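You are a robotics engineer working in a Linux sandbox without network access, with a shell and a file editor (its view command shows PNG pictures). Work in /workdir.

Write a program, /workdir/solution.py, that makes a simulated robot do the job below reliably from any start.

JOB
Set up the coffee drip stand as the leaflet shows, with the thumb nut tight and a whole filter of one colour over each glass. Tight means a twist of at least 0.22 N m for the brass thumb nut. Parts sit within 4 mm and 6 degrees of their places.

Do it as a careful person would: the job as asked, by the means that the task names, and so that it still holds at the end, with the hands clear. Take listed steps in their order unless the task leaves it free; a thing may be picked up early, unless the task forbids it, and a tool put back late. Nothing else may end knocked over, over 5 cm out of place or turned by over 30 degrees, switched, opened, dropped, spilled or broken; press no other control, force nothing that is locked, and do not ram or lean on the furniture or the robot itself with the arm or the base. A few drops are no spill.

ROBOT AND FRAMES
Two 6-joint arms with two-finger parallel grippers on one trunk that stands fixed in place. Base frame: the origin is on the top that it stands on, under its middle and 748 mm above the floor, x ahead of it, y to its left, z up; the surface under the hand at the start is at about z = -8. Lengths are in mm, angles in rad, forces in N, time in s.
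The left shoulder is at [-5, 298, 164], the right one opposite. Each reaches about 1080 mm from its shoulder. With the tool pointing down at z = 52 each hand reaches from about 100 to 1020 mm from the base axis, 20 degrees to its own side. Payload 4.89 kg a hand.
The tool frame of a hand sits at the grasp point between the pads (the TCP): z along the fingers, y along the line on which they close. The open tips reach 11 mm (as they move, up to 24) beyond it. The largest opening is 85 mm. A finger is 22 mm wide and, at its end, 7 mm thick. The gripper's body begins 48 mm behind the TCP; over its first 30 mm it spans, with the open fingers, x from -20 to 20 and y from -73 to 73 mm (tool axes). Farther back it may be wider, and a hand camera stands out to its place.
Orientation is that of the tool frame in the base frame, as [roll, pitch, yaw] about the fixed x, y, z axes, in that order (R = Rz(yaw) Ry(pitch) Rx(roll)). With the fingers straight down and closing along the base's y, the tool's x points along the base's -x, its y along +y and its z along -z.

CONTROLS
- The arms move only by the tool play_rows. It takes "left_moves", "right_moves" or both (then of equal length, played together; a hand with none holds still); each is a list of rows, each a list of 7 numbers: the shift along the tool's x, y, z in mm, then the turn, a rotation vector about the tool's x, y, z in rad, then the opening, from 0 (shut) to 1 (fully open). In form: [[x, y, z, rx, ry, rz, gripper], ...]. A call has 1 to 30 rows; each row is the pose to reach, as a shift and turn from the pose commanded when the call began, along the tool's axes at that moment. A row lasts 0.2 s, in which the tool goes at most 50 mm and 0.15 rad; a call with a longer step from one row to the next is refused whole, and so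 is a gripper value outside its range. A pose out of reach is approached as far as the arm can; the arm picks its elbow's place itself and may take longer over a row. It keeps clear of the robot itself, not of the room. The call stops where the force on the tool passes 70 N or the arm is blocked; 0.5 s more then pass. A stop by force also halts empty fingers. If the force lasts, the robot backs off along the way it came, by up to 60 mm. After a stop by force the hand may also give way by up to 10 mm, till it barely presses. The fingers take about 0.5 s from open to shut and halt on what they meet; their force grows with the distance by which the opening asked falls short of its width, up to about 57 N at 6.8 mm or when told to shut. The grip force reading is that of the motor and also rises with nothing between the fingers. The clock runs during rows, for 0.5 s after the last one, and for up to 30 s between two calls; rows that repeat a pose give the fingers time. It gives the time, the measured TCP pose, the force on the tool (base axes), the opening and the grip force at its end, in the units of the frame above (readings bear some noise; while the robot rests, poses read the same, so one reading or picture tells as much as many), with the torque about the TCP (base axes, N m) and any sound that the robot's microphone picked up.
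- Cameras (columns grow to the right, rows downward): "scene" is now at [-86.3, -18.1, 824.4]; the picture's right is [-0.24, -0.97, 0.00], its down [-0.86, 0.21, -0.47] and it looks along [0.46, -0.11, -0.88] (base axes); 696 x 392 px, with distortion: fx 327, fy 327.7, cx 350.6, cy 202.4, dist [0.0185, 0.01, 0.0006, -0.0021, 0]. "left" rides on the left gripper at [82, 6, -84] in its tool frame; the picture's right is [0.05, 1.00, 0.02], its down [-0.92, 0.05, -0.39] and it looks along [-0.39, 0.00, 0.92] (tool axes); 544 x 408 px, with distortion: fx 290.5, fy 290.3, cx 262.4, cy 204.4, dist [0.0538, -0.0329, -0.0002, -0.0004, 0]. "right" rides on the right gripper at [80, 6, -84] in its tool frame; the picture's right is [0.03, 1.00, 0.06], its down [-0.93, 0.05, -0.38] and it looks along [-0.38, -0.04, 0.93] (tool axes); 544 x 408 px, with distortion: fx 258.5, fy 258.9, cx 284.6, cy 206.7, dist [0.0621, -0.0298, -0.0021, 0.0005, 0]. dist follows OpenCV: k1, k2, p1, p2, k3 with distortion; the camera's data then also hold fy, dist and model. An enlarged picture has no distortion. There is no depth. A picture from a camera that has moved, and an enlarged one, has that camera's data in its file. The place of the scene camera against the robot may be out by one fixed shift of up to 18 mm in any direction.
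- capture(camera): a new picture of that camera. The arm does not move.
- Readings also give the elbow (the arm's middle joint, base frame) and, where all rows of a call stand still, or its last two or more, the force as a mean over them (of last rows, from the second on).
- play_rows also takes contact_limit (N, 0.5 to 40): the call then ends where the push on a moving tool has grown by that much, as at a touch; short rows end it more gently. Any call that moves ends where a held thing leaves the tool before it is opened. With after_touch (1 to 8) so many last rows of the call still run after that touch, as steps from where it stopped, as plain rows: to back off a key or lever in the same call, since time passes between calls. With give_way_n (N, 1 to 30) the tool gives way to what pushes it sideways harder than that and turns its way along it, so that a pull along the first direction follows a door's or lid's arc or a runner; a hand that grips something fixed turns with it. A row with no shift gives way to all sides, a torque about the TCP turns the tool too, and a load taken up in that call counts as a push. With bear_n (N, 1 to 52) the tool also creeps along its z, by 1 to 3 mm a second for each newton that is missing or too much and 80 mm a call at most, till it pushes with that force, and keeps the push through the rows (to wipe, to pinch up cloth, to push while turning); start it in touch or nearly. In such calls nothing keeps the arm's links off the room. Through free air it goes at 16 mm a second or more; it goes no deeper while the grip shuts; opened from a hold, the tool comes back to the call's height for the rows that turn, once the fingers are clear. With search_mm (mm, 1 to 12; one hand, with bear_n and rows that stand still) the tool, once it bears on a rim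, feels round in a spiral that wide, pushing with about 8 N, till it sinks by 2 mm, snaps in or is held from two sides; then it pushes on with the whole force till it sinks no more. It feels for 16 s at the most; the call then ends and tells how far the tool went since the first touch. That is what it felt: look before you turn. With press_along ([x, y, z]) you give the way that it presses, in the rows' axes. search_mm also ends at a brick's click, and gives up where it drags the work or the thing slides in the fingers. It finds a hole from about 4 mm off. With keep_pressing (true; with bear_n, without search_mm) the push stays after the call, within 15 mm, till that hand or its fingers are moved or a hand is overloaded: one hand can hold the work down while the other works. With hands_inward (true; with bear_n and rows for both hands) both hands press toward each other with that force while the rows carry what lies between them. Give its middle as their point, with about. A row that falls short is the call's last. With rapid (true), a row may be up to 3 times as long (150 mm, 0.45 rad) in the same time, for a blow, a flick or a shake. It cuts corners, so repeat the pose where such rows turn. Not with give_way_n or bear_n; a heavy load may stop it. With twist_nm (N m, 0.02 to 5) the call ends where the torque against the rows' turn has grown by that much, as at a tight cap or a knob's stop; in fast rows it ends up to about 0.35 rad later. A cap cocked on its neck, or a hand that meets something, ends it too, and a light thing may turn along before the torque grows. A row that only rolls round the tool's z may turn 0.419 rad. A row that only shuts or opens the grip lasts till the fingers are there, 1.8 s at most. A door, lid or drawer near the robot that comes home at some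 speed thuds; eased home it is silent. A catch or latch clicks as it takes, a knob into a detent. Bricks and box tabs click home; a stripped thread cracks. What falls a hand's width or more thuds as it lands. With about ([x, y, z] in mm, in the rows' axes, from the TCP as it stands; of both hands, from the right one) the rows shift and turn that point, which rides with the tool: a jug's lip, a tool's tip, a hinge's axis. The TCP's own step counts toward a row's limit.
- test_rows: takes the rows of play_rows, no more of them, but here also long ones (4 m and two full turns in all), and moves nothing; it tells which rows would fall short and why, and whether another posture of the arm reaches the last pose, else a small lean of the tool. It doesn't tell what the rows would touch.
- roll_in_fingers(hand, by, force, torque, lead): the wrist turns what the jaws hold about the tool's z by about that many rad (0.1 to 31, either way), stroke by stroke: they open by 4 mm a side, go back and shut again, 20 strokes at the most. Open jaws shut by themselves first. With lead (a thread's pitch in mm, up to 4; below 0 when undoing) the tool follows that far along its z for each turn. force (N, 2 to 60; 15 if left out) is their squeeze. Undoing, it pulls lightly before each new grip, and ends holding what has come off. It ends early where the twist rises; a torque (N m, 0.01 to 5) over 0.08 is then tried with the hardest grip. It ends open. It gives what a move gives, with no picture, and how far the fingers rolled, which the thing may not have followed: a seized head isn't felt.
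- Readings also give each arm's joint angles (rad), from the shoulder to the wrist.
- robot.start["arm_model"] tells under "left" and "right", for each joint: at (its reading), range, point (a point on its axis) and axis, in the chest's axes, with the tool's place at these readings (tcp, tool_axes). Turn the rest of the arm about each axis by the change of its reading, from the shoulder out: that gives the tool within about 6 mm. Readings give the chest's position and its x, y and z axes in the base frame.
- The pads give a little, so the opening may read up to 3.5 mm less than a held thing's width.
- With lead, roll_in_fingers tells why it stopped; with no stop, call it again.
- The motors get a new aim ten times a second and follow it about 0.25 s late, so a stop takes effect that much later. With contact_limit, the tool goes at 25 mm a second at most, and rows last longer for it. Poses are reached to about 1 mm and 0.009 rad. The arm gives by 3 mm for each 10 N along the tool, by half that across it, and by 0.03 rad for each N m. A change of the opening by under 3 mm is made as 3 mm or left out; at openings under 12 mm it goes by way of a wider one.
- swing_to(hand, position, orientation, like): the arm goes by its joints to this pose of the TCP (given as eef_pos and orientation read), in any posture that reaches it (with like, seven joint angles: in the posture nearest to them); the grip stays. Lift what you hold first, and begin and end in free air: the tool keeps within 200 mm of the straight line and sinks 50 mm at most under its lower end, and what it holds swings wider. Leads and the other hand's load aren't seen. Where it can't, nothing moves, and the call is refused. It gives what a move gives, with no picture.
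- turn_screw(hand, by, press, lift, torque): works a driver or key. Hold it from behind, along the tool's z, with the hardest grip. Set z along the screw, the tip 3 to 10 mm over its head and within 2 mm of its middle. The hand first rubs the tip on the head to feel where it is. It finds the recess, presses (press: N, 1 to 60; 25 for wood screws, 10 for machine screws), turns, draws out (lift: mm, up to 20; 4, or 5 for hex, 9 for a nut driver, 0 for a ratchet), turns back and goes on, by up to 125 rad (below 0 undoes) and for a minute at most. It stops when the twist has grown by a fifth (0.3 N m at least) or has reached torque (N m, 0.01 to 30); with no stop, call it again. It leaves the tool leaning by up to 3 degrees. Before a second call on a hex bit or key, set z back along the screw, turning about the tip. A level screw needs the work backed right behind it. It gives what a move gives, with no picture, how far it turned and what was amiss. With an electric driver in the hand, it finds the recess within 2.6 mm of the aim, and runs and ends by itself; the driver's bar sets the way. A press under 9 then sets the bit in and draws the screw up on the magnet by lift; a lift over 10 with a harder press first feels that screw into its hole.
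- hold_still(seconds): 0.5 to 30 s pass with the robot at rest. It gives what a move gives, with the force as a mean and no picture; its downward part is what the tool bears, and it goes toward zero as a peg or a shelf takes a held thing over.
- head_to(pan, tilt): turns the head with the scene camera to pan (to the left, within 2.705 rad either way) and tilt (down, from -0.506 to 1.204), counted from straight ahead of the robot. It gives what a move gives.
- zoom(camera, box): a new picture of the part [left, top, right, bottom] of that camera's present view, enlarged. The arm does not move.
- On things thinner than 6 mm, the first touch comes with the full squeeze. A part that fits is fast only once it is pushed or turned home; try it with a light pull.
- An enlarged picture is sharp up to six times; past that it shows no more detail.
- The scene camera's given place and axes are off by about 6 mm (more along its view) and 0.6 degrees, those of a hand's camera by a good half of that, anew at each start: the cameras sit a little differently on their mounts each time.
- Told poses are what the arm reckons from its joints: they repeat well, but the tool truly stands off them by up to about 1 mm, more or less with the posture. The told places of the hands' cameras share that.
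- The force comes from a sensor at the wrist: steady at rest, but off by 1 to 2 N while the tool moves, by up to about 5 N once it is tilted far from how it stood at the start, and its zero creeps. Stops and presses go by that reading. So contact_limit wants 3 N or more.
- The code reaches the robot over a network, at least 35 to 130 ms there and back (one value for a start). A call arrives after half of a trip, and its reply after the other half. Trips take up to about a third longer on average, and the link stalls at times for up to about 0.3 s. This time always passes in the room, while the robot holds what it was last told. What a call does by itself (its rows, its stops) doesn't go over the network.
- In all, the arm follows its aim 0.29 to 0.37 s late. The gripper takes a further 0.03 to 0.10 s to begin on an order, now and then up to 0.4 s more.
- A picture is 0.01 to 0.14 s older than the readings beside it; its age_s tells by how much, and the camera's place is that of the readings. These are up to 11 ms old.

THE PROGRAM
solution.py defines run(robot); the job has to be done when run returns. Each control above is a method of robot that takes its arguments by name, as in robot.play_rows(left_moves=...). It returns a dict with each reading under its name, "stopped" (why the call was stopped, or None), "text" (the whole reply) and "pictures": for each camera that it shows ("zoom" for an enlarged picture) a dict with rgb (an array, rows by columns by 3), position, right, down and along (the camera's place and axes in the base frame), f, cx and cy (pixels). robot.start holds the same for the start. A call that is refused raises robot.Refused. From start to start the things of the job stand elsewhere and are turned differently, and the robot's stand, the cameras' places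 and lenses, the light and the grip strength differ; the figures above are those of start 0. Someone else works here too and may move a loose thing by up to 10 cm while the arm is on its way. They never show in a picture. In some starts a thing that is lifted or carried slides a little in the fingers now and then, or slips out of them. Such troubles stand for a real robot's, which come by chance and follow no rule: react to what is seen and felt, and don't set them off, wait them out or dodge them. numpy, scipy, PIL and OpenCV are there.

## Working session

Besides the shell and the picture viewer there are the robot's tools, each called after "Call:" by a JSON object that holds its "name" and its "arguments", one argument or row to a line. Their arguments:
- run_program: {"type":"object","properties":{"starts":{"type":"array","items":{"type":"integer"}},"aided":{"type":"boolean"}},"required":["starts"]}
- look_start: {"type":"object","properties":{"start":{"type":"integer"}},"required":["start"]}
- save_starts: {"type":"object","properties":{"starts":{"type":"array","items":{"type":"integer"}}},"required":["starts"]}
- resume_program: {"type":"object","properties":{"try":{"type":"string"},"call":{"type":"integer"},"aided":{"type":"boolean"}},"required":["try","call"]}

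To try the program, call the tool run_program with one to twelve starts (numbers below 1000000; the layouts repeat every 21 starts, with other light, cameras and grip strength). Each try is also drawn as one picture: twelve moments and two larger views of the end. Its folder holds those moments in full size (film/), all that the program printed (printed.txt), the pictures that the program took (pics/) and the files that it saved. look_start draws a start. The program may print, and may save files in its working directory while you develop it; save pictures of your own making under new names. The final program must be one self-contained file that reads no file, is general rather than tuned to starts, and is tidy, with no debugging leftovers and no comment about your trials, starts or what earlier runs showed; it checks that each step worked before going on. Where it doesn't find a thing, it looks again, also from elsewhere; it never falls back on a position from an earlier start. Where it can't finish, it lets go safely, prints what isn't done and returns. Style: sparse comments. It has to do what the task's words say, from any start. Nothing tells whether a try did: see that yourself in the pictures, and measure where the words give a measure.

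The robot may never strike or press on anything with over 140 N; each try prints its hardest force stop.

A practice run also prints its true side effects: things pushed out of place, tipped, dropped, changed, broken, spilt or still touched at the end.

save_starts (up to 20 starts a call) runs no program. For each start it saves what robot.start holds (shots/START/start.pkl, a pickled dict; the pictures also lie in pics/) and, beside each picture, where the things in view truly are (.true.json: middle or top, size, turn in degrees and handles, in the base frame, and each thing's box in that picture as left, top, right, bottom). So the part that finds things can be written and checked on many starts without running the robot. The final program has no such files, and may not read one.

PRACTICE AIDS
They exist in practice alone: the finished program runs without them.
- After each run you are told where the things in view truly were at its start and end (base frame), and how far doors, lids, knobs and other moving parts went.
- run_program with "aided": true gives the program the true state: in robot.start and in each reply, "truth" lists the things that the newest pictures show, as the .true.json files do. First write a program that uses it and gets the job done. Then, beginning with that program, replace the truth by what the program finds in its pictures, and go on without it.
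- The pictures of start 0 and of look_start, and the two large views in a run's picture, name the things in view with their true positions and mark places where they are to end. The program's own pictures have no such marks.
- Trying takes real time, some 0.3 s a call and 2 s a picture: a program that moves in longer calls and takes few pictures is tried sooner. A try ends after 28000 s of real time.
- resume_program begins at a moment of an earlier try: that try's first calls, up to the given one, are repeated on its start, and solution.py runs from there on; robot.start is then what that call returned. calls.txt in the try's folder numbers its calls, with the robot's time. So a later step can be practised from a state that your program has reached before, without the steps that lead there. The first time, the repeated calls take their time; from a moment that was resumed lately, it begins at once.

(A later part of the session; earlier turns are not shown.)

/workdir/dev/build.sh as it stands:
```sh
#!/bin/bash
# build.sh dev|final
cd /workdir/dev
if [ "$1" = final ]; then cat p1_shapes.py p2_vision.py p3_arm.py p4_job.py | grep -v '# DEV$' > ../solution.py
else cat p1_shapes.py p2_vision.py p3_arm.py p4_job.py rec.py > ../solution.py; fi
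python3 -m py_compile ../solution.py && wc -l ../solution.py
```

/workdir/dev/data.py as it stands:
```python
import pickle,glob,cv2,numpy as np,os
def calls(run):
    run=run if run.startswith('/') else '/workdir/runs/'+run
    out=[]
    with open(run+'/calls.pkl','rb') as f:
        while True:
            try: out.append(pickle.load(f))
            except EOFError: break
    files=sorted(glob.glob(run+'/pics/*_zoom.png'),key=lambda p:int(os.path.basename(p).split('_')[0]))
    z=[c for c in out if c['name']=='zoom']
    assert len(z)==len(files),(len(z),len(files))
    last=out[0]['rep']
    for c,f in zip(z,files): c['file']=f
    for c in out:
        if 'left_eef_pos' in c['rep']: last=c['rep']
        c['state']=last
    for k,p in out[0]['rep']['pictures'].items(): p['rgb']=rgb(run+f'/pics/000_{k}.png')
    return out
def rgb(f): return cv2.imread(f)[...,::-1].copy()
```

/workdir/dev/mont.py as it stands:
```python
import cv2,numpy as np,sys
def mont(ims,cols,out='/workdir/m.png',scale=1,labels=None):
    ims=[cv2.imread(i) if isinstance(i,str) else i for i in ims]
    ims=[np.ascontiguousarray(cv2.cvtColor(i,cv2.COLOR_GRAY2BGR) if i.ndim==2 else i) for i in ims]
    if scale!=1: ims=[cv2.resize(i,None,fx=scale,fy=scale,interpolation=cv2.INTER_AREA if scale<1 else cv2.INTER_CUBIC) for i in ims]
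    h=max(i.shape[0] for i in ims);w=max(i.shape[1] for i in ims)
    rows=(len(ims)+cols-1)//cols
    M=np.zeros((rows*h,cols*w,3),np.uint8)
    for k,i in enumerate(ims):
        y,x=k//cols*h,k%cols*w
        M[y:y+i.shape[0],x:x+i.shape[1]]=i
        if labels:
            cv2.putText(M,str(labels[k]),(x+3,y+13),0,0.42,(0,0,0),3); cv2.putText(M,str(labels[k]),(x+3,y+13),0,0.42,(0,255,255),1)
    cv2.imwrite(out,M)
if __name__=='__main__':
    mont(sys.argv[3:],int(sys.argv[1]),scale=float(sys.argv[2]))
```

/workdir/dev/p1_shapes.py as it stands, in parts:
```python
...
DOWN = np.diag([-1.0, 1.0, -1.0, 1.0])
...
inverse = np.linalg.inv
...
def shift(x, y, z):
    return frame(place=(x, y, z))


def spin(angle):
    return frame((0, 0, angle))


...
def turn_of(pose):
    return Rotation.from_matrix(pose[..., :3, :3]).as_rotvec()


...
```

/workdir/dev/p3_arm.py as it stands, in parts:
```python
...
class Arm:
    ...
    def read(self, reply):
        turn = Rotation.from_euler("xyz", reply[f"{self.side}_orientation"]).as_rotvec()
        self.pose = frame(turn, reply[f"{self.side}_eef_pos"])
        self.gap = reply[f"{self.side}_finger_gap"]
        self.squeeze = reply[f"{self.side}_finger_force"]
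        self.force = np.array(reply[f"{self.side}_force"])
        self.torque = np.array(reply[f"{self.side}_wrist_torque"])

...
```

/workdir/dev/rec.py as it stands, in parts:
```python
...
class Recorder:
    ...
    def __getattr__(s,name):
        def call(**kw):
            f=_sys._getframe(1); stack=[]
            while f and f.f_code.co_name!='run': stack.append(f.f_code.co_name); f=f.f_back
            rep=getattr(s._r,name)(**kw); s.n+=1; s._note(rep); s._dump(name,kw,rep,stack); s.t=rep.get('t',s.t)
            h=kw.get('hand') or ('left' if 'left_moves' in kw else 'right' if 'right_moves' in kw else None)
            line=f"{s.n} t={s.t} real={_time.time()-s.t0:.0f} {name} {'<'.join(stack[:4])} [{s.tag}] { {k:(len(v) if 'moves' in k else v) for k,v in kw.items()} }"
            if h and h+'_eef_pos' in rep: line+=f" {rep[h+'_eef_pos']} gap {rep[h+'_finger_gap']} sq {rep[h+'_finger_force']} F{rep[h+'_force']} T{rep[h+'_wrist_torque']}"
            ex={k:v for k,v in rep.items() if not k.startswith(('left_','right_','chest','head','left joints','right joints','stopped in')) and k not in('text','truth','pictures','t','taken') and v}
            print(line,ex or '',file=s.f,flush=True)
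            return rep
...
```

```bash
cd /workdir/runs; grep -A8 "^80 t=" 015_start3/out.txt | cut -c1-120;  grep -A9 "^277 t=" 015_start20/out.txt | cut -c1-120; grep -A14 "^160 t=" 015_start3/out.txt | cut -c1-120; cd ../dev; python3 - <<'E'
from data import *
for r,rng in (('015_start6',range(133,137)),('015_start15',range(299,310)),('015_start3',range(89,96)),('015_start20',range(286,293))):
    C=calls(r); print(r)
    for n in rng:
        c=C[n]
        if c['name']=='zoom': continue
        h='left' if 'left_moves' in c['kw'] else 'right'; t=c['rep']['text']; i=t.find('reach')
        print(n,c['stack'][2:4],len(c['kw'][h+'_moves']),c['rep'][h+'_eef_pos'],c['rep'][h+'_orientation'],c['rep'][h+'_finger_gap'],c['rep'][h+'_force'],t[max(0,i-120):i+200].replace('\n',' ') if i>0 else '')
E
```

```text
80 t=159 clear glass #0
  inspect clear glass 0.82 [392.5 610.   34.6] tilt 0 d [ 0.8 -0.5  1.6]
  pick clear glass 0.85 [392.4 610.1  34.5] tilt 0 d [-0.1  0.1 -0. ]
  pick? clear glass 0.82 [393.1 609.9  34.6] tilt 1 d [ 0.7 -0.2  0. ]
  grip left lean 0.00 gap -1.0 sq 20.9 F [0.3 0.2 0.3] pinned 0
  place? clear glass 0.79 [418.9 248.6 146. ] tilt 1 d [ 2.  -0.6 -0.9]
  place? wooden base 0.69 [386.4 177.6  63. ] tilt 0 d [ 0.5 -0.7 -0. ]
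  touch True 3.4 drop 0.0 at [0.6 0.4]
  touch True 3.1 drop 0.0 at [ 0.9 -0.8]
277 t=483 green chamber #0
  inspect green chamber 0.83 [  75.  -147.4   22.8] tilt 1 d [0.3 0.2 3.9]
  pick green chamber 0.83 [  75.  -147.1   22.4] tilt 0 d [ 0.   0.3 -0.4]
  pick? green chamber 0.83 [  74.9 -146.7   22.4] tilt 0 d [-0.1  0.4 -0. ]
  grip right lean 0.00 gap -0.5 sq 31.7 F [-0.4  0.3  0.8] pinned 0
  place? green chamber 0.75 [388.4 149.4 248.6] tilt 0 d [-0.1  1.4 -0.5]
  place? green saucer 0.85 [363.9 122.9 131.1] tilt 0 d [-0.6  0.6 -0.1]
  touch True 6.3 drop 0.0 at [-0.7 -0.1]
  touch True 6.5 drop 0.0 at [ 1.3 -0.2]
  touch True 6.6 drop 0.0 at [0.5 1.4]
160 t=282 brass nut #0
  inspect brass nut 0.95 [386.4 673.    6.5] tilt 6 d [ 0.7 -0.8  0.6]
  pick brass nut 0.91 [385.8 672.8   5.1] tilt 1 d [-0.6 -0.2 -1.4]
  pick? brass nut 0.93 [385.8 672.8   4.6] tilt 1 d [ 0.  -0.  -0.5]
  grip left lean 0.00 gap 1.0 sq 37.9 F [0.1 0.1 0.4] pinned 0
  place? brass nut 0.84 [429.4 164.2 212.5] tilt 0 d [ 0.1 -0.1 -2.1]
  place? wooden bridge 0.72 [386.6 177.5 115.2] tilt 0 d [ 0.1 -0.2 -0.2]
  touch True -2.5 drop 0.0 at [ 0.1 -0.3]
  inspect brass nut 0.03 LOW [386.2 177.8 140.8] tilt 4 d [-0.4  0.4  2.2]
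  inspect brass nut 0.03 LOW [386.2 177.8 140.8] tilt 4 d [-0.4  0.4  2.2]
  inspect brass nut 0.82 [388.4 176.8 136.5] tilt 17 d [ 1.8 -0.7 -2. ]
  sits [ 1.8 -0.7 -2. ] tilt 0.30
  inspect brass nut 0.77 [389.4 176.6 135.1] tilt 19 d [ 1.  -0.2 -1.5]
  confirm? wooden bridge 0.80 [386.3 177.7 115.1] tilt 0 d [-0.3  0.2 -0. ]
  sits [ 3.  -1.1 -3.5] tilt 0.34
015_start6
133 ['travel', 'park'] 19 [226.2, -913.8, 339.5] [3.138, 0.002, 2.199] 84.8 [0.1, 0.9, -0.5] 
134 ['travel', 'pick'] 30 [448.3, -102.8, 200.1] [3.133, 0.004, 2.164] 57.3 [0.4, 0.5, 0.3] 
135 ['travel', 'pick'] 10 [180.4, -273.6, 128.4] [3.136, -0.003, 1.761] 57.3 [0.2, 0.3, 1.1] 1 left_joint angles: [1.21, 0.572, 0.0, 1.395, 1.963, 1.578, -0.171] left_elbow: [135.1, 201.7, 521.0] left hand out of reach, approached as far as the arm can: row 9 (row 9: the arm would meet the other arm; short by 29.0 mm and 0.0 rad) right_eef_pos: [226.0, -913.8, 339.6] right_orientation: [3.138, 0.002, 2.199] ri
136 ['travel', 'pick'] 1 [180.2, -273.7, 128.5] [3.136, -0.001, 1.763] 57.3 [0.0, 0.6, 1.0] 
015_start15
300 ['travel', 'pick'] 9 [-43.0, -116.7, 103.4] [3.136, 0.0, -2.36] 29.1 [-0.5, -0.5, -0.5] 
302 ['line', 'pick'] 14 [-42.7, -117.4, 39.6] [-3.14, 0.005, -2.358] 29.1 [-0.6, -0.5, -0.5] 
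304 ['pick', 'install'] 1 [-42.7, -117.4, 39.8] [3.142, 0.005, -2.349] 14.7 [-0.4, -0.2, -0.2] 
305 ['line', 'rise'] 8 [-42.1, -117.2, 139.2] [-3.14, 0.005, -2.349] 14.7 [-0.4, -0.1, -1.0] 
306 ['travel', 'go_view'] 21 [-27.6, -76.3, 290.5] [-3.138, 0.005, -2.405] 14.7 [-0.5, -0.5, -1.5] ght_joint angles: [1.438, -0.393, 0.0, 2.025, 1.634, 1.578, 0.702] right_elbow: [31.9, -580.0, 556.9] right hand out of reach, approached as far as the arm can: row 7 (row 7: the arm would meet the robot's body; short by 30.0 mm and 0.035 rad) right joints allow a turn about the tool's z of: [0.0, -2.443] chest positio
307 ['travel', 'go_view'] 1 [-27.7, -76.3, 290.5] [-3.138, 0.005, -2.405] 14.7 [-0.2, -0.7, -1.3] 
308 ['travel', 'let_go'] 17 [-43.4, -117.8, 79.4] [3.14, 0.002, -2.35] 14.7 [-0.8, -0.6, -0.6] 
309 ['line', 'let_go'] 14 [-43.3, -117.4, 39.9] [3.14, 0.002, -2.351] 14.7 [-0.2, -0.7, 0.8] 
015_start3
89 ['pick', 'install'] 1 [392.5, 610.2, 65.5] [3.14, 0.005, -2.351] 58.3 [0.3, 0.2, 0.3] 
90 ['line', 'rise'] 8 [392.2, 609.8, 165.4] [3.14, 0.005, -2.351] 58.3 [0.4, 0.1, -2.6] 
91 ['travel', 'go_view'] 12 [416.8, 249.2, 178.4] [-3.142, 0.002, 2.874] 58.3 [0.7, 0.3, -2.0] 
94 ['travel', 'place'] 8 [388.1, 260.2, 106.7] [-3.139, -0.007, 2.065] 58.3 [0.5, 0.3, -1.8] 
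95 ['feel_in', 'place'] 12 [388.7, 260.6, 85.5] [3.139, -0.015, 2.066] 58.3 [0.7, 0.3, -2.1] 
015_start20
286 ['line', 'rise'] 8 [74.7, -147.6, 146.1] [-3.138, -0.003, -2.058] 54.0 [-0.8, 0.2, -0.7] 
287 ['travel', 'go_view'] 15 [388.6, 148.2, 272.9] [-3.138, -0.005, -2.356] 54.0 [-0.5, 0.4, -0.3] 
290 ['travel', 'place'] 3 [364.4, 121.6, 211.1] [-3.14, 0.003, -2.29] 53.2 [-0.1, 0.3, 0.0] 
291 ['feel_in', 'place'] 14 [363.4, 121.5, 187.4] [-3.14, 0.003, -2.29] 53.2 [-0.9, 0.3, 0.5] 
292 ['line', 'rise'] 2 [363.4, 121.5, 193.4] [-3.14, 0.003, -2.29] 53.2 [-0.5, 0.2, -0.5] 
```

```bash
cd /workdir/dev; cat p1_shapes.py p2_vision.py p3_arm.py - > ../solution.py <<'E'
import re
def run(robot):
    arm=Arm(robot,'right')
    for hd in (np.pi/2,):
      for z in (40,150,290,420):
        out=[]
        for x in (-200,-140,-80,-30,20,70,120):
            P=[shift(380,-150,z)@spin(.5)@DOWN]+[shift(x,y,z)@spin(hd)@DOWN for y in range(-170,1,10)]
            ch=inverse(arm.pose)@np.array(P)
            r=robot.test_rows(right_moves=np.c_[ch[:,:3,3],turn_of(ch),np.ones(len(ch))].tolist())
            k=[v for k,v in r.items() if 'fall short' in k]
            out.append((x,str(k[0])[:110] if k else None))
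        print(z,*out,sep='\n   ')
    print({k:str(v)[:300] for k,v in r.items()})
E
```

```text
(no output)
```

Call:
{"name": "run_program", "arguments": {
  "starts": [7],
  "aided": true
}}

```text
start 7: the program ran to its end; ended at 2 s after 28 calls; force stops 0; side effects: none; picture: runs/016_start7/film.png
truly, at the start (base frame, mm): phin stand base middle [383.0, 234.0, 61.0], turned 8.0 degrees; filter bridge middle [192.0, 179.0, 0.0], turned -85.0 degrees; green phin saucer middle [280.0, -5.0, 15.0], turned 102.0 degrees; green phin chamber middle [123.0, -86.0, 19.0], turned -8.0 degrees; green phin press middle [288.0, -136.0, 12.0], turned 97.0 degrees; green phin lid middle [211.0, -181.0, 12.0], turned -152.0 degrees; tasting glass middle [275.0, 655.0, 35.0], turned -26.0 degrees; red phin saucer middle [233.0, 429.0, 7.0], turned -81.0 degrees; red phin chamber middle [204.0, 587.0, 23.0], turned 22.0 degrees; red phin press middle [263.0, 566.0, 11.0], turned -3.0 degrees; tasting glass middle [158.0, -266.0, 35.0], turned -29.0 degrees; brass thumb nut middle [299.0, 459.0, 6.0], turned -125.0 degrees; drip stand leaflet middle [643.0, 191.0, 127.0], turned -87.0 degrees
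truly, at the end (base frame, mm): phin stand base middle [383.0, 234.0, 61.0], turned 8.0 degrees; filter bridge middle [192.0, 179.0, 0.0], turned -85.0 degrees; green phin saucer middle [280.0, -5.0, 15.0], turned 102.0 degrees; green phin chamber middle [123.0, -86.0, 19.0], turned -8.0 degrees; green phin press middle [288.0, -136.0, 12.0], turned 97.0 degrees; green phin lid middle [211.0, -181.0, 12.0], turned -152.0 degrees; tasting glass middle [275.0, 655.0, 35.0], turned -26.0 degrees; red phin saucer middle [233.0, 429.0, 7.0], turned -81.0 degrees; red phin chamber middle [204.0, 587.0, 23.0], turned 22.0 degrees; red phin press middle [263.0, 566.0, 11.0], turned -3.0 degrees; tasting glass middle [158.0, -266.0, 35.0], turned -29.0 degrees; brass thumb nut middle [299.0, 459.0, 6.0], turned -125.0 degrees; drip stand leaflet middle [643.0, 191.0, 127.0], turned -87.0 degrees
w 13, 14, 15, 16, 17, 18, 19 (row 13: the arm would meet the robot's body; short by 10.0 mm and 0.0 rad; no ")
   (70, "row 14, 15, 16, 17, 18, 19 (row 14: the arm would meet the robot's body; short by 11.0 mm and 0.0 rad; no clea")
   (120, None)
150
   (-200, "row 17, 18, 19 (row 17: the arm would meet the robot's body; short by 6.0 mm and 0.0 rad; no clear posture rea")
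   (-140, None)
   (-80, "row 14, 15, 16, 17, 18, 19 (row 14: the arm would meet the robot's body; short by 9.0 mm and 0.0 rad; no clear")
   (-30, "row 12, 13, 14, 15, 16, 17, 18, 19 (row 12: the arm would meet the robot's body; short by 4.0 mm and 0.0 rad; ")
   (20, "row 16, 17, 18, 19 (row 16: the arm would meet the robot's body; short by 6.0 mm and 0.0 rad; no clear posture")
   (70, "row 18, 19 (row 18: the arm would meet the robot's body; short by 11.0 mm and 0.0 rad; no clear posture reache")
   (120, None)
290
   (-200, "row 19 (row 19: the arm would meet the robot's body; short by 11.0 mm and 0.0 rad; another posture of the arm ")
   (-140, "row 15, 16, 17, 18, 19 (row 15: the arm would meet the robot's body; short by 10.0 mm and 0.0 rad; no clear po")
   (-80, "row 12, 13, 14, 15, 16, 17, 18, 19 (row 12: the arm would meet the robot's body; short by 4.0 mm and 0.0 rad; ")
   (-30, "row 14, 15, 16, 17, 18, 19 (row 14: the arm would meet the robot's body; short by 7.0 mm and 0.0 rad; no clear")
   (20, "row 16, 17, 18, 19 (row 16: the arm would meet the robot's body; short by 4.0 mm and 0.0 rad; no clear posture")
   (70, None)
   (120, None)
420
   (-200, "row 18, 19 (row 18: the arm would meet the robot's body; short by 6.0 mm and 0.0 rad; no clear posture reaches")
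   (-140, "row 14, 15, 16, 17, 18, 19 (row 14: the arm would meet the robot's body; short by 12.0 mm and 0.0 rad; no clea")
   (-80, "row 12, 13, 14, 15, 16, 17, 18, 19 (row 12: the arm would meet the robot's body; short by 4.0 mm and 0.0 rad; ")
   (-30, "row 16, 17, 18, 19 (row 16: the arm would meet the robot's body; short by 4.0 mm and 0.0 rad; no clear posture")
   (20, None)
   (70, None)
   (120, None)
{'stopped': 'None', 'text': 'every row is in reach', 'every row is in reach': '', 'truth': "[{'name': 'phin stand base', 'centre': [383.0, 234.0, 61.0], 'size': [256.0, 108.0, 134.0], 'yaw': 8.0, 'tilt': 0, 'foot_top_z': [-6.0, 128.0]}, {'name': 'filter bridge', 'centre': [192.0, 179.0, 0.0], 'size': [236.0, 83.0, 12.0], 'yaw': -85.0, 'tilt': 0, 'foot_top_z': [-6.0, 6.0]}, {'name': 'green ", 'pictures': '{}'}
```

```bash
cd /workdir/dev; ./build.sh dev; cut -c1-400 ../runs/016*/printed.txt; python3 - <<'E'
from data import *
from mont import mont
C=calls('015_start3'); Z=[c for c in C[170:190] if c['name']=='zoom']
mont([c['file'] for c in Z][:8],4,scale=.6,labels=[f"{c['n']} {c['stack'][2]}" for c in Z])
E
```

```text
1412 ../solution.py
40
   (-200, "row 17, 18, 19 (row 17: the arm would meet the robot's body; short by 5.0 mm and 0.0 rad; no clear posture rea")
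   (-140, None)
   (-80, "row 14, 15, 16, 17, 18, 19 (row 14: the arm would meet the robot's body; short by 6.0 mm and 0.0 rad; no clear")
   (-30, "row 12, 13, 14, 15, 16, 17, 18, 19 (row 12: the arm would meet the robot's body; short by 4.0 mm and 0.0 rad; ")
   (20, "row 13, 14, 15, 16, 17, 18, 19 (row 13: the arm would meet the robot's body; short by 10.0 mm and 0.0 rad; no ")
   (70, "row 14, 15, 16, 17, 18, 19 (row 14: the arm would meet the robot's body; short by 11.0 mm and 0.0 rad; no clea")
   (120, None)
150
   (-200, "row 17, 18, 19 (row 17: the arm would meet the robot's body; short by 6.0 mm and 0.0 rad; no clear posture rea")
   (-140, None)
   (-80, "row 14, 15, 16, 17, 18, 19 (row 14: the arm would meet the robot's body; short by 9.0 mm and 0.0 rad; no clear")
   (-30, "row 12, 13, 14, 15, 16, 17, 18, 19 (row 12: the arm would meet the robot's body; short by 4.0 mm and 0.0 rad; ")
   (20, "row 16, 17, 18, 19 (row 16: the arm would meet the robot's body; short by 6.0 mm and 0.0 rad; no clear posture")
   (70, "row 18, 19 (row 18: the arm would meet the robot's body; short by 11.0 mm and 0.0 rad; no clear posture reache")
   (120, None)
290
   (-200, "row 19 (row 19: the arm would meet the robot's body; short by 11.0 mm and 0.0 rad; another posture of the arm ")
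   (-140, "row 15, 16, 17, 18, 19 (row 15: the arm would meet the robot's body; short by 10.0 mm and 0.0 rad; no clear po")
   (-80, "row 12, 13, 14, 15, 16, 17, 18, 19 (row 12: the arm would meet the robot's body; short by 4.0 mm and 0.0 rad; ")
   (-30, "row 14, 15, 16, 17, 18, 19 (row 14: the arm would meet the robot's body; short by 7.0 mm and 0.0 rad; no clear")
   (20, "row 16, 17, 18, 19 (row 16: the arm would meet the robot's body; short by 4.0 mm and 0.0 rad; no clear posture")
   (70, None)
   (120, None)
420
   (-200, "row 18, 19 (row 18: the arm would meet the robot's body; short by 6.0 mm and 0.0 rad; no clear posture reaches")
   (-140, "row 14, 15, 16, 17, 18, 19 (row 14: the arm would meet the robot's body; short by 12.0 mm and 0.0 rad; no clea")
   (-80, "row 12, 13, 14, 15, 16, 17, 18, 19 (row 12: the arm would meet the robot's body; short by 4.0 mm and 0.0 rad; ")
   (-30, "row 16, 17, 18, 19 (row 16: the arm would meet the robot's body; short by 4.0 mm and 0.0 rad; no clear posture")
   (20, None)
   (70, None)
   (120, None)
{'stopped': 'None', 'text': 'every row is in reach', 'every row is in reach': '', 'truth': "[{'name': 'phin stand base', 'centre': [383.0, 234.0, 61.0], 'size': [256.0, 108.0, 134.0], 'yaw': 8.0, 'tilt': 0, 'foot_top_z': [-6.0, 128.0]}, {'name': 'filter bridge', 'centre': [192.0, 179.0, 0.0], 'size': [236.0, 83.0, 12.0], 'yaw': -85.0, 'tilt': 0, 'foot_top_z': [-6.0, 6.0]}, {'name': 'green ", 'pict
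```

View /workdir/m.png

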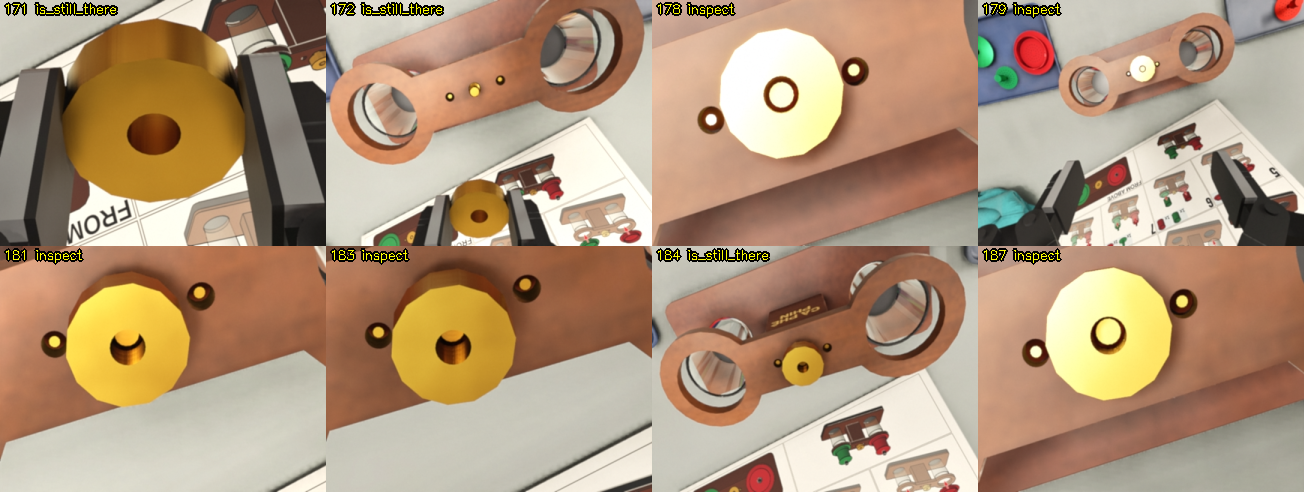

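```bash
cd /workdir; wc -l dev/p*.py; cat dev/build.sh; cat dev/p1_shapes.py
```

```text
  292 dev/p1_shapes.py
  319 dev/p2_vision.py
  231 dev/p3_arm.py
  530 dev/p4_job.py
 1372 total
#!/bin/bash
# build.sh dev|final
cd /workdir/dev
if [ "$1" = final ]; then cat p1_shapes.py p2_vision.py p3_arm.py p4_job.py | grep -v '# DEV$' > ../solution.py
else cat p1_shapes.py p2_vision.py p3_arm.py p4_job.py rec.py > ../solution.py; fi
python3 -m py_compile ../solution.py && wc -l ../solution.py
"""Sets up the coffee drip stand: glasses, bridge, thumb nut, then the filters part by part."""

from collections import namedtuple
from contextlib import suppress
from functools import cached_property, lru_cache

import cv2
import numpy as np
from scipy.spatial.transform import Rotation


class Trouble(Exception):
    """A step did not work."""


class NoWay(Trouble):
    """An arm has no clear way to where it should go."""


# ---------------------------------------------------------------- geometry

DOWN = np.diag([-1.0, 1.0, -1.0, 1.0])
UP = np.array([0.0, 0.0, 1.0])
inverse = np.linalg.inv


def frame(turn=(0, 0, 0), place=(0, 0, 0)):
    pose = np.eye(4)
    pose[:3, :3] = cv2.Rodrigues(np.array(turn, float))[0]
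    pose[:3, 3] = place
    return pose


def shift(x, y, z):
    return frame(place=(x, y, z))


def spin(angle):
    return frame((0, 0, angle))


def pitch(angle):
    return frame((0, angle, 0))


def apply(pose, points):
    return np.asarray(points) @ pose[:3, :3].T + pose[:3, 3]


def turn_of(pose):
    return Rotation.from_matrix(pose[..., :3, :3]).as_rotvec()


def heading_of(pose):
    return np.arctan2(pose[1, 0], pose[0, 0])


def tilt_of(pose):
    return np.arccos(np.clip(pose[2, 2], -1, 1))


def norm(vectors):
    return np.linalg.norm(vectors, axis=-1)


def unit(vectors):
    return vectors / np.maximum(norm(vectors), 1e-9)[..., None]


def dot(a, b):
    return np.sum(a * b, axis=-1)


def wrap(angle):
    return (angle + np.pi) % (2 * np.pi) - np.pi


def circle(count):
    return np.arange(count) * 2 * np.pi / count


def ring(count):
    return np.c_[np.cos(circle(count)), np.sin(circle(count)), np.zeros(count)]


def swing(start, end):
    """Rotation vector of the shortest turn from one direction to another."""
    axis = np.cross(start, end)
    return unit(axis) * np.arctan2(norm(axis), start @ end)


# ---------------------------------------------------------------- shapes

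VOID, BODY, DARK, TRIM = range(4)

# An upright prism: a rectangle of half sides hx, hy about (x, 0), grown by a radius r0..r1.
Slab = namedtuple("Slab", "z0 z1 r0 r1 stuff x hx hy", defaults=(BODY, 0, 0, 0))

# Measures of the kit at scale 1, from the middle of each thing's underside.
SPAN = 78
SHAPES = {
    "base": [Slab(0, 22, 13, 13, BODY, 0, 117, 42), Slab(22, 111.5, 2, 2, BODY, 0, 25.8, 13),
             Slab(111.5, 135.5, 3.8, 3.8, TRIM)]
    + [slab for side in (-1, 1) for slab in (Slab(17, 22, 25.6, 25.6, VOID, side * SPAN),
                                             Slab(16, 17, 25.6, 25.6, DARK, side * SPAN))],
    "bridge": [Slab(0, 12, 1, 1, BODY, 0, 46, 21), Slab(0, 12, 4.5, 4.5, VOID)]
    + [Slab(0, 12, r, r, stuff, side * x) for side in (-1, 1)
       for r, stuff, x in ((41.8, BODY, SPAN), (28, VOID, SPAN), (3.4, VOID, 20))],
    "glass": [Slab(0, 75, 24.1, 28.9), Slab(7.5, 75, 21.6, 26.2, VOID)],
    "nut": [Slab(0, 4.5, 8, 8), Slab(4.5, 16, 14.7, 14.7), Slab(0, 16, 4.2, 4.2, VOID)],
    "saucer": [Slab(0, 7, 25, 26.5), Slab(7, 8, 39, 39), Slab(8, 18, 29.5, 29.5),
               Slab(8, 14, 26.3, 26.3, VOID), Slab(14, 18, 26.3, 27.7, VOID)],
    "chamber": [Slab(0, 49, 25.4, 25.5), Slab(49, 50, 26.7, 26.7), Slab(15, 50, 23.3, 23.3, VOID),
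                Slab(3, 15, 23.3, 23.3, DARK)],
    "press": [Slab(0, 1.5, 20, 22.2), Slab(1.5, 2.7, 22.2, 22.2), Slab(2.7, 13, 3.5, 3.5), Slab(13, 27, 6.5, 6.5)],
    "lid": [Slab(0, 7, 21, 22.5), Slab(7, 8, 28.5, 28.5), Slab(8, 13.5, 28.5, 7),
            Slab(13.5, 26, 7, 7, DARK), Slab(26, 28, 7, 5, DARK)],
    "panel": [Slab(0, 0.6, 7, 7, DARK, 0, 74, 27.5), Slab(0.6, 1.2, 9.3, 9.3, DARK),
              Slab(0.6, 1.2, 24.3, 24.3, BODY, 48.7), Slab(0.6, 1.2, 24.3, 24.3, DARK, -48.7)],
    "leaflet": [Slab(z, z + 30, 1, 1, BODY, 97 + z / 4, 97 - z / 4, 210) for z in range(0, 270, 30)],
    "trunk": [Slab(-20, 210, 50, 50, BODY, -80, 80), Slab(210, 900, 50, 50, BODY, -160)],
    "floor": [Slab(-300, 0, 2000, 2000)],
    "foot": [Slab(-20, 40, 80, 80), Slab(40, 235, 66, 66)],
}

# Where the leaflet carries its panel "from above"; the panel's x points to the disc of its colour.
PANEL_ON_LEAFLET = shift(22, -100, 44) @ pitch(-1.08)

# The gold lettering on the front of the post.
LABEL = np.array([(x, -15, z) for x in range(-18, 19, 3) for z in range(60, 77, 4)])

# Width between the pads, heights for the fingertips, and the most that the hand should lean.
Grip = namedtuple("Grip", "width heights lean")
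GRIPS = {
    "glass": Grip(57, (50,), 0.95), "bridge": Grip(45, (2.5,), 0.5), "nut": Grip(29, (6.5,), 0.65),
    "saucer": Grip(58.6, (10,), 0.65), "chamber": Grip(51, (29,), 0.65), "press": Grip(13, (18, 5), 0.25),
    "lid": Grip(14, (15.5,), 0.65),
}

# Height of a part's underside on the stand; how far above that it can first touch, and when it counts as in.
Seat = namedtuple("Seat", "height depth slack")
SEATS = {
    "glass": Seat(17.5, 5, 2.2), "bridge": Seat(112, 24, 15), "nut": Seat(132.5, 3.6, 0.8),
    "saucer": Seat(118, 6, 3), "chamber": Seat(126, 10, 4), "press": Seat(141.3, 35, 4), "lid": Seat(170, 6, 3),
}
THREAD, TIGHT = 8.5, 0.36

# Tilts in degrees at which a toppled part comes to rest.
TOPPLED = {"glass": 86, "nut": 90, "chamber": 89, "press": 123}


def slab_offsets(slab, points):
    """How far points lie outside a slab's wall, and outside its ends."""
    x, y, z = points[..., 0] - slab.x, points[..., 1], points[..., 2]
    if slab.hx:
        x, y = np.maximum(abs(x) - slab.hx, 0), np.maximum(abs(y) - slab.hy, 0)
    radius = slab.r0 if slab.r0 == slab.r1 else np.interp(z, (slab.z0, slab.z1), (slab.r0, slab.r1))
    return np.sqrt(x * x + y * y) - radius, np.maximum(slab.z0 - z, z - slab.z1)


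def slab_outline(slab, z, radius, spacing):
    """Points round a slab at one height, with their outward directions."""
    count = 4 * max(1, round(radius * np.pi / 2 / spacing))
    angles = circle(count) + np.pi / count
    outward = [np.c_[np.cos(angles), np.sin(angles)]]
    half = np.array([slab.hx, slab.hy])
    core = [np.sign(outward[0]) * half]
    for normal in np.array([(1, 0), (-1, 0), (0, 1), (0, -1)]):
        along = abs(normal[::-1]) * half
        steps = np.linspace(-1, 1, int(2 * along.sum() / spacing))
        core.append(normal * half + steps[:, None] * along)
        outward.append(np.tile(normal, (len(steps), 1)))
    core, outward = (np.pad(np.vstack(rows), ((0, 0), (0, 1))) for rows in (core, outward))
    return core + radius * outward + (slab.x, 0, z), outward


def stuff_at(shape, points):
    stuff = np.full(points.shape[:-1], VOID, np.uint8)
    heights = np.ascontiguousarray(points[..., 2])
    for slab in shape:
        level = (heights >= slab.z0) & (heights <= slab.z1)
        level[level] = slab_offsets(slab, points[level])[0] < 0
        stuff[level] = slab.stuff
    return stuff


@lru_cache
def creases(shape):
    """Points on a shape's level edges, each with the way along the edge and the way into free air."""
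    spacing = max(abs(slab.x) + slab.hx + slab.r1 for slab in shape) ** 0.5 / 1.6
    angles = circle(8)[:, None] + np.pi / 8
    rows = []
    for slab in shape:
        for z, radius in ((slab.z0, slab.r0), (slab.z1, slab.r1)):
            points, outward = slab_outline(slab, z, radius, min(spacing, 1 + radius + slab.hx))
            probes = np.cos(angles) * outward[:, None] + np.sin(angles) * UP
            free = stuff_at(shape, points[:, None] + 0.5 * probes) == VOID
            airward = unit(np.sum(probes * free[..., None], axis=1))
            rows.append(np.stack([points, np.cross(UP, outward), airward], 1)[free.sum(1) % 4 > 0])
    return np.vstack(rows)


def flanks(shape, eye):
    """As creases, for the lines where a shape's walls turn away from an eye."""
    rows = [np.empty((0, 3, 3))]
    for slab in shape:
        rise, growth = slab.z1 - slab.z0, slab.r1 - slab.r0
        shares = np.linspace(0, 1, int(rise / 5) + 2)[1:-1, None]
        for centre in {(slab.x + i * slab.hx, j * slab.hy, slab.z0) for i in (-1, 1) for j in (-1, 1)}:
            away = eye - centre
            ratio = (slab.r0 + growth * away[2] / rise) / max(norm(away[:2]), 1e-6)
            if slab.stuff == VOID or abs(ratio) >= 1:
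                continue
            for angle in np.arctan2(away[1], away[0]) + np.arccos(ratio) * np.array([-1, 1]):
                outward = np.array([np.cos(angle), np.sin(angle), 0])
                along = rise * UP + growth * outward
                points = centre + slab.r0 * outward + shares * along
                rows.append(np.stack(np.broadcast_arrays(points, unit(along), outward), 1))
    return np.vstack(rows)


class Thing:
    def __init__(self, kind, colour=None, pose=None, scale=1.0, shape=None):
        self.kind, self.colour, self.pose, self.scale = kind, colour, pose, scale
        self.shape = tuple(shape or SHAPES[kind])

    def __str__(self):
        return f"{self.colour} {self.kind}"

    def at(self, pose):
        return Thing(self.kind, self.colour, pose, self.scale, self.shape)

    @property
    def height(self):
        return self.scale * max(slab.z1 for slab in self.shape)

    @property
    def radius(self):
        return self.scale * max(abs(s.x) + s.hx + max(s.r0, s.r1) for s in self.shape)

    @property
    def middle(self):
        return apply(self.pose, (0, 0, self.height / 2))

    def hull(self, pose=None):
        return apply(self.pose if pose is None else pose, self.scale * creases(self.shape)[:, 0])

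    def moved(self, turn=(0, 0, 0), offset=0):
        """The thing turned about its middle and shifted."""
        return self.at(frame(turn, self.middle + offset) @ shift(*-self.middle) @ self.pose)

    def resting(self, tilt):
        """Its poses on a floor at z = 0 with a tilt in degrees, for all headings that look different."""
        headings = circle(16) if tilt % 180 else circle(32)[:16] if self.shape[0].hx else [0]
        pose = pitch(np.radians(tilt)) @ shift(0, 0, -self.height / 2)
        return [shift(0, 0, -self.hull(pose)[:, 2].min()) @ spin(heading) @ pose for heading in headings]

    def local(self, points):
        return apply(inverse(self.pose), points) / self.scale

    def distance(self, points):
        local = self.local(points)
        nearest = np.inf
        for slab in self.shape:
            wall, end = slab_offsets(slab, local)
            if slab.stuff == VOID:
                nearest = np.maximum(nearest, np.minimum(-wall, local[..., 2] - slab.z0))
            else:
                outside = np.hypot(np.maximum(wall, 0), np.maximum(end, 0))
                nearest = np.minimum(nearest, outside + np.minimum(np.maximum(wall, end), 0))
        return nearest * self.scale

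    def stuff_before(self, eye, points):
        """What the lines of sight from an eye meet first on their way to the points."""
        eye = self.local(eye)
        rays = self.local(points) - eye + 1e-9
        box = np.array([[-self.radius, -self.radius, 0], [self.radius, self.radius, self.height]])
        crossings = (box[:, None] / self.scale - eye) / rays
        enter, leave = crossings.min(0).max(1), np.minimum(crossings.max(0).min(1), 1)
        through = enter < leave
        shares = np.linspace(enter[through] + 1e-5, leave[through] - 1e-5, 48, dtype=np.float32).T
        passed = stuff_at(self.shape, np.float32(eye) + shares[..., None] * np.float32(rays[through, None]))
        stuff = np.full(len(rays), VOID)
        stuff[through] = passed[np.arange(len(passed)), np.argmax(passed != VOID, axis=1)]
        return stuff

    def edges(self, eye):
        """Points on the edges that face an eye, and their directions, in the shape's own frame."""
        rows = np.vstack([creases(self.shape), flanks(self.shape, self.local(eye))])
        beside = apply(self.pose, self.scale * (rows[:, 0] + 0.3 * rows[:, 2]))
        rows = rows[self.stuff_before(eye, beside) == VOID]
        return rows[:, 0], rows[:, 1]
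```

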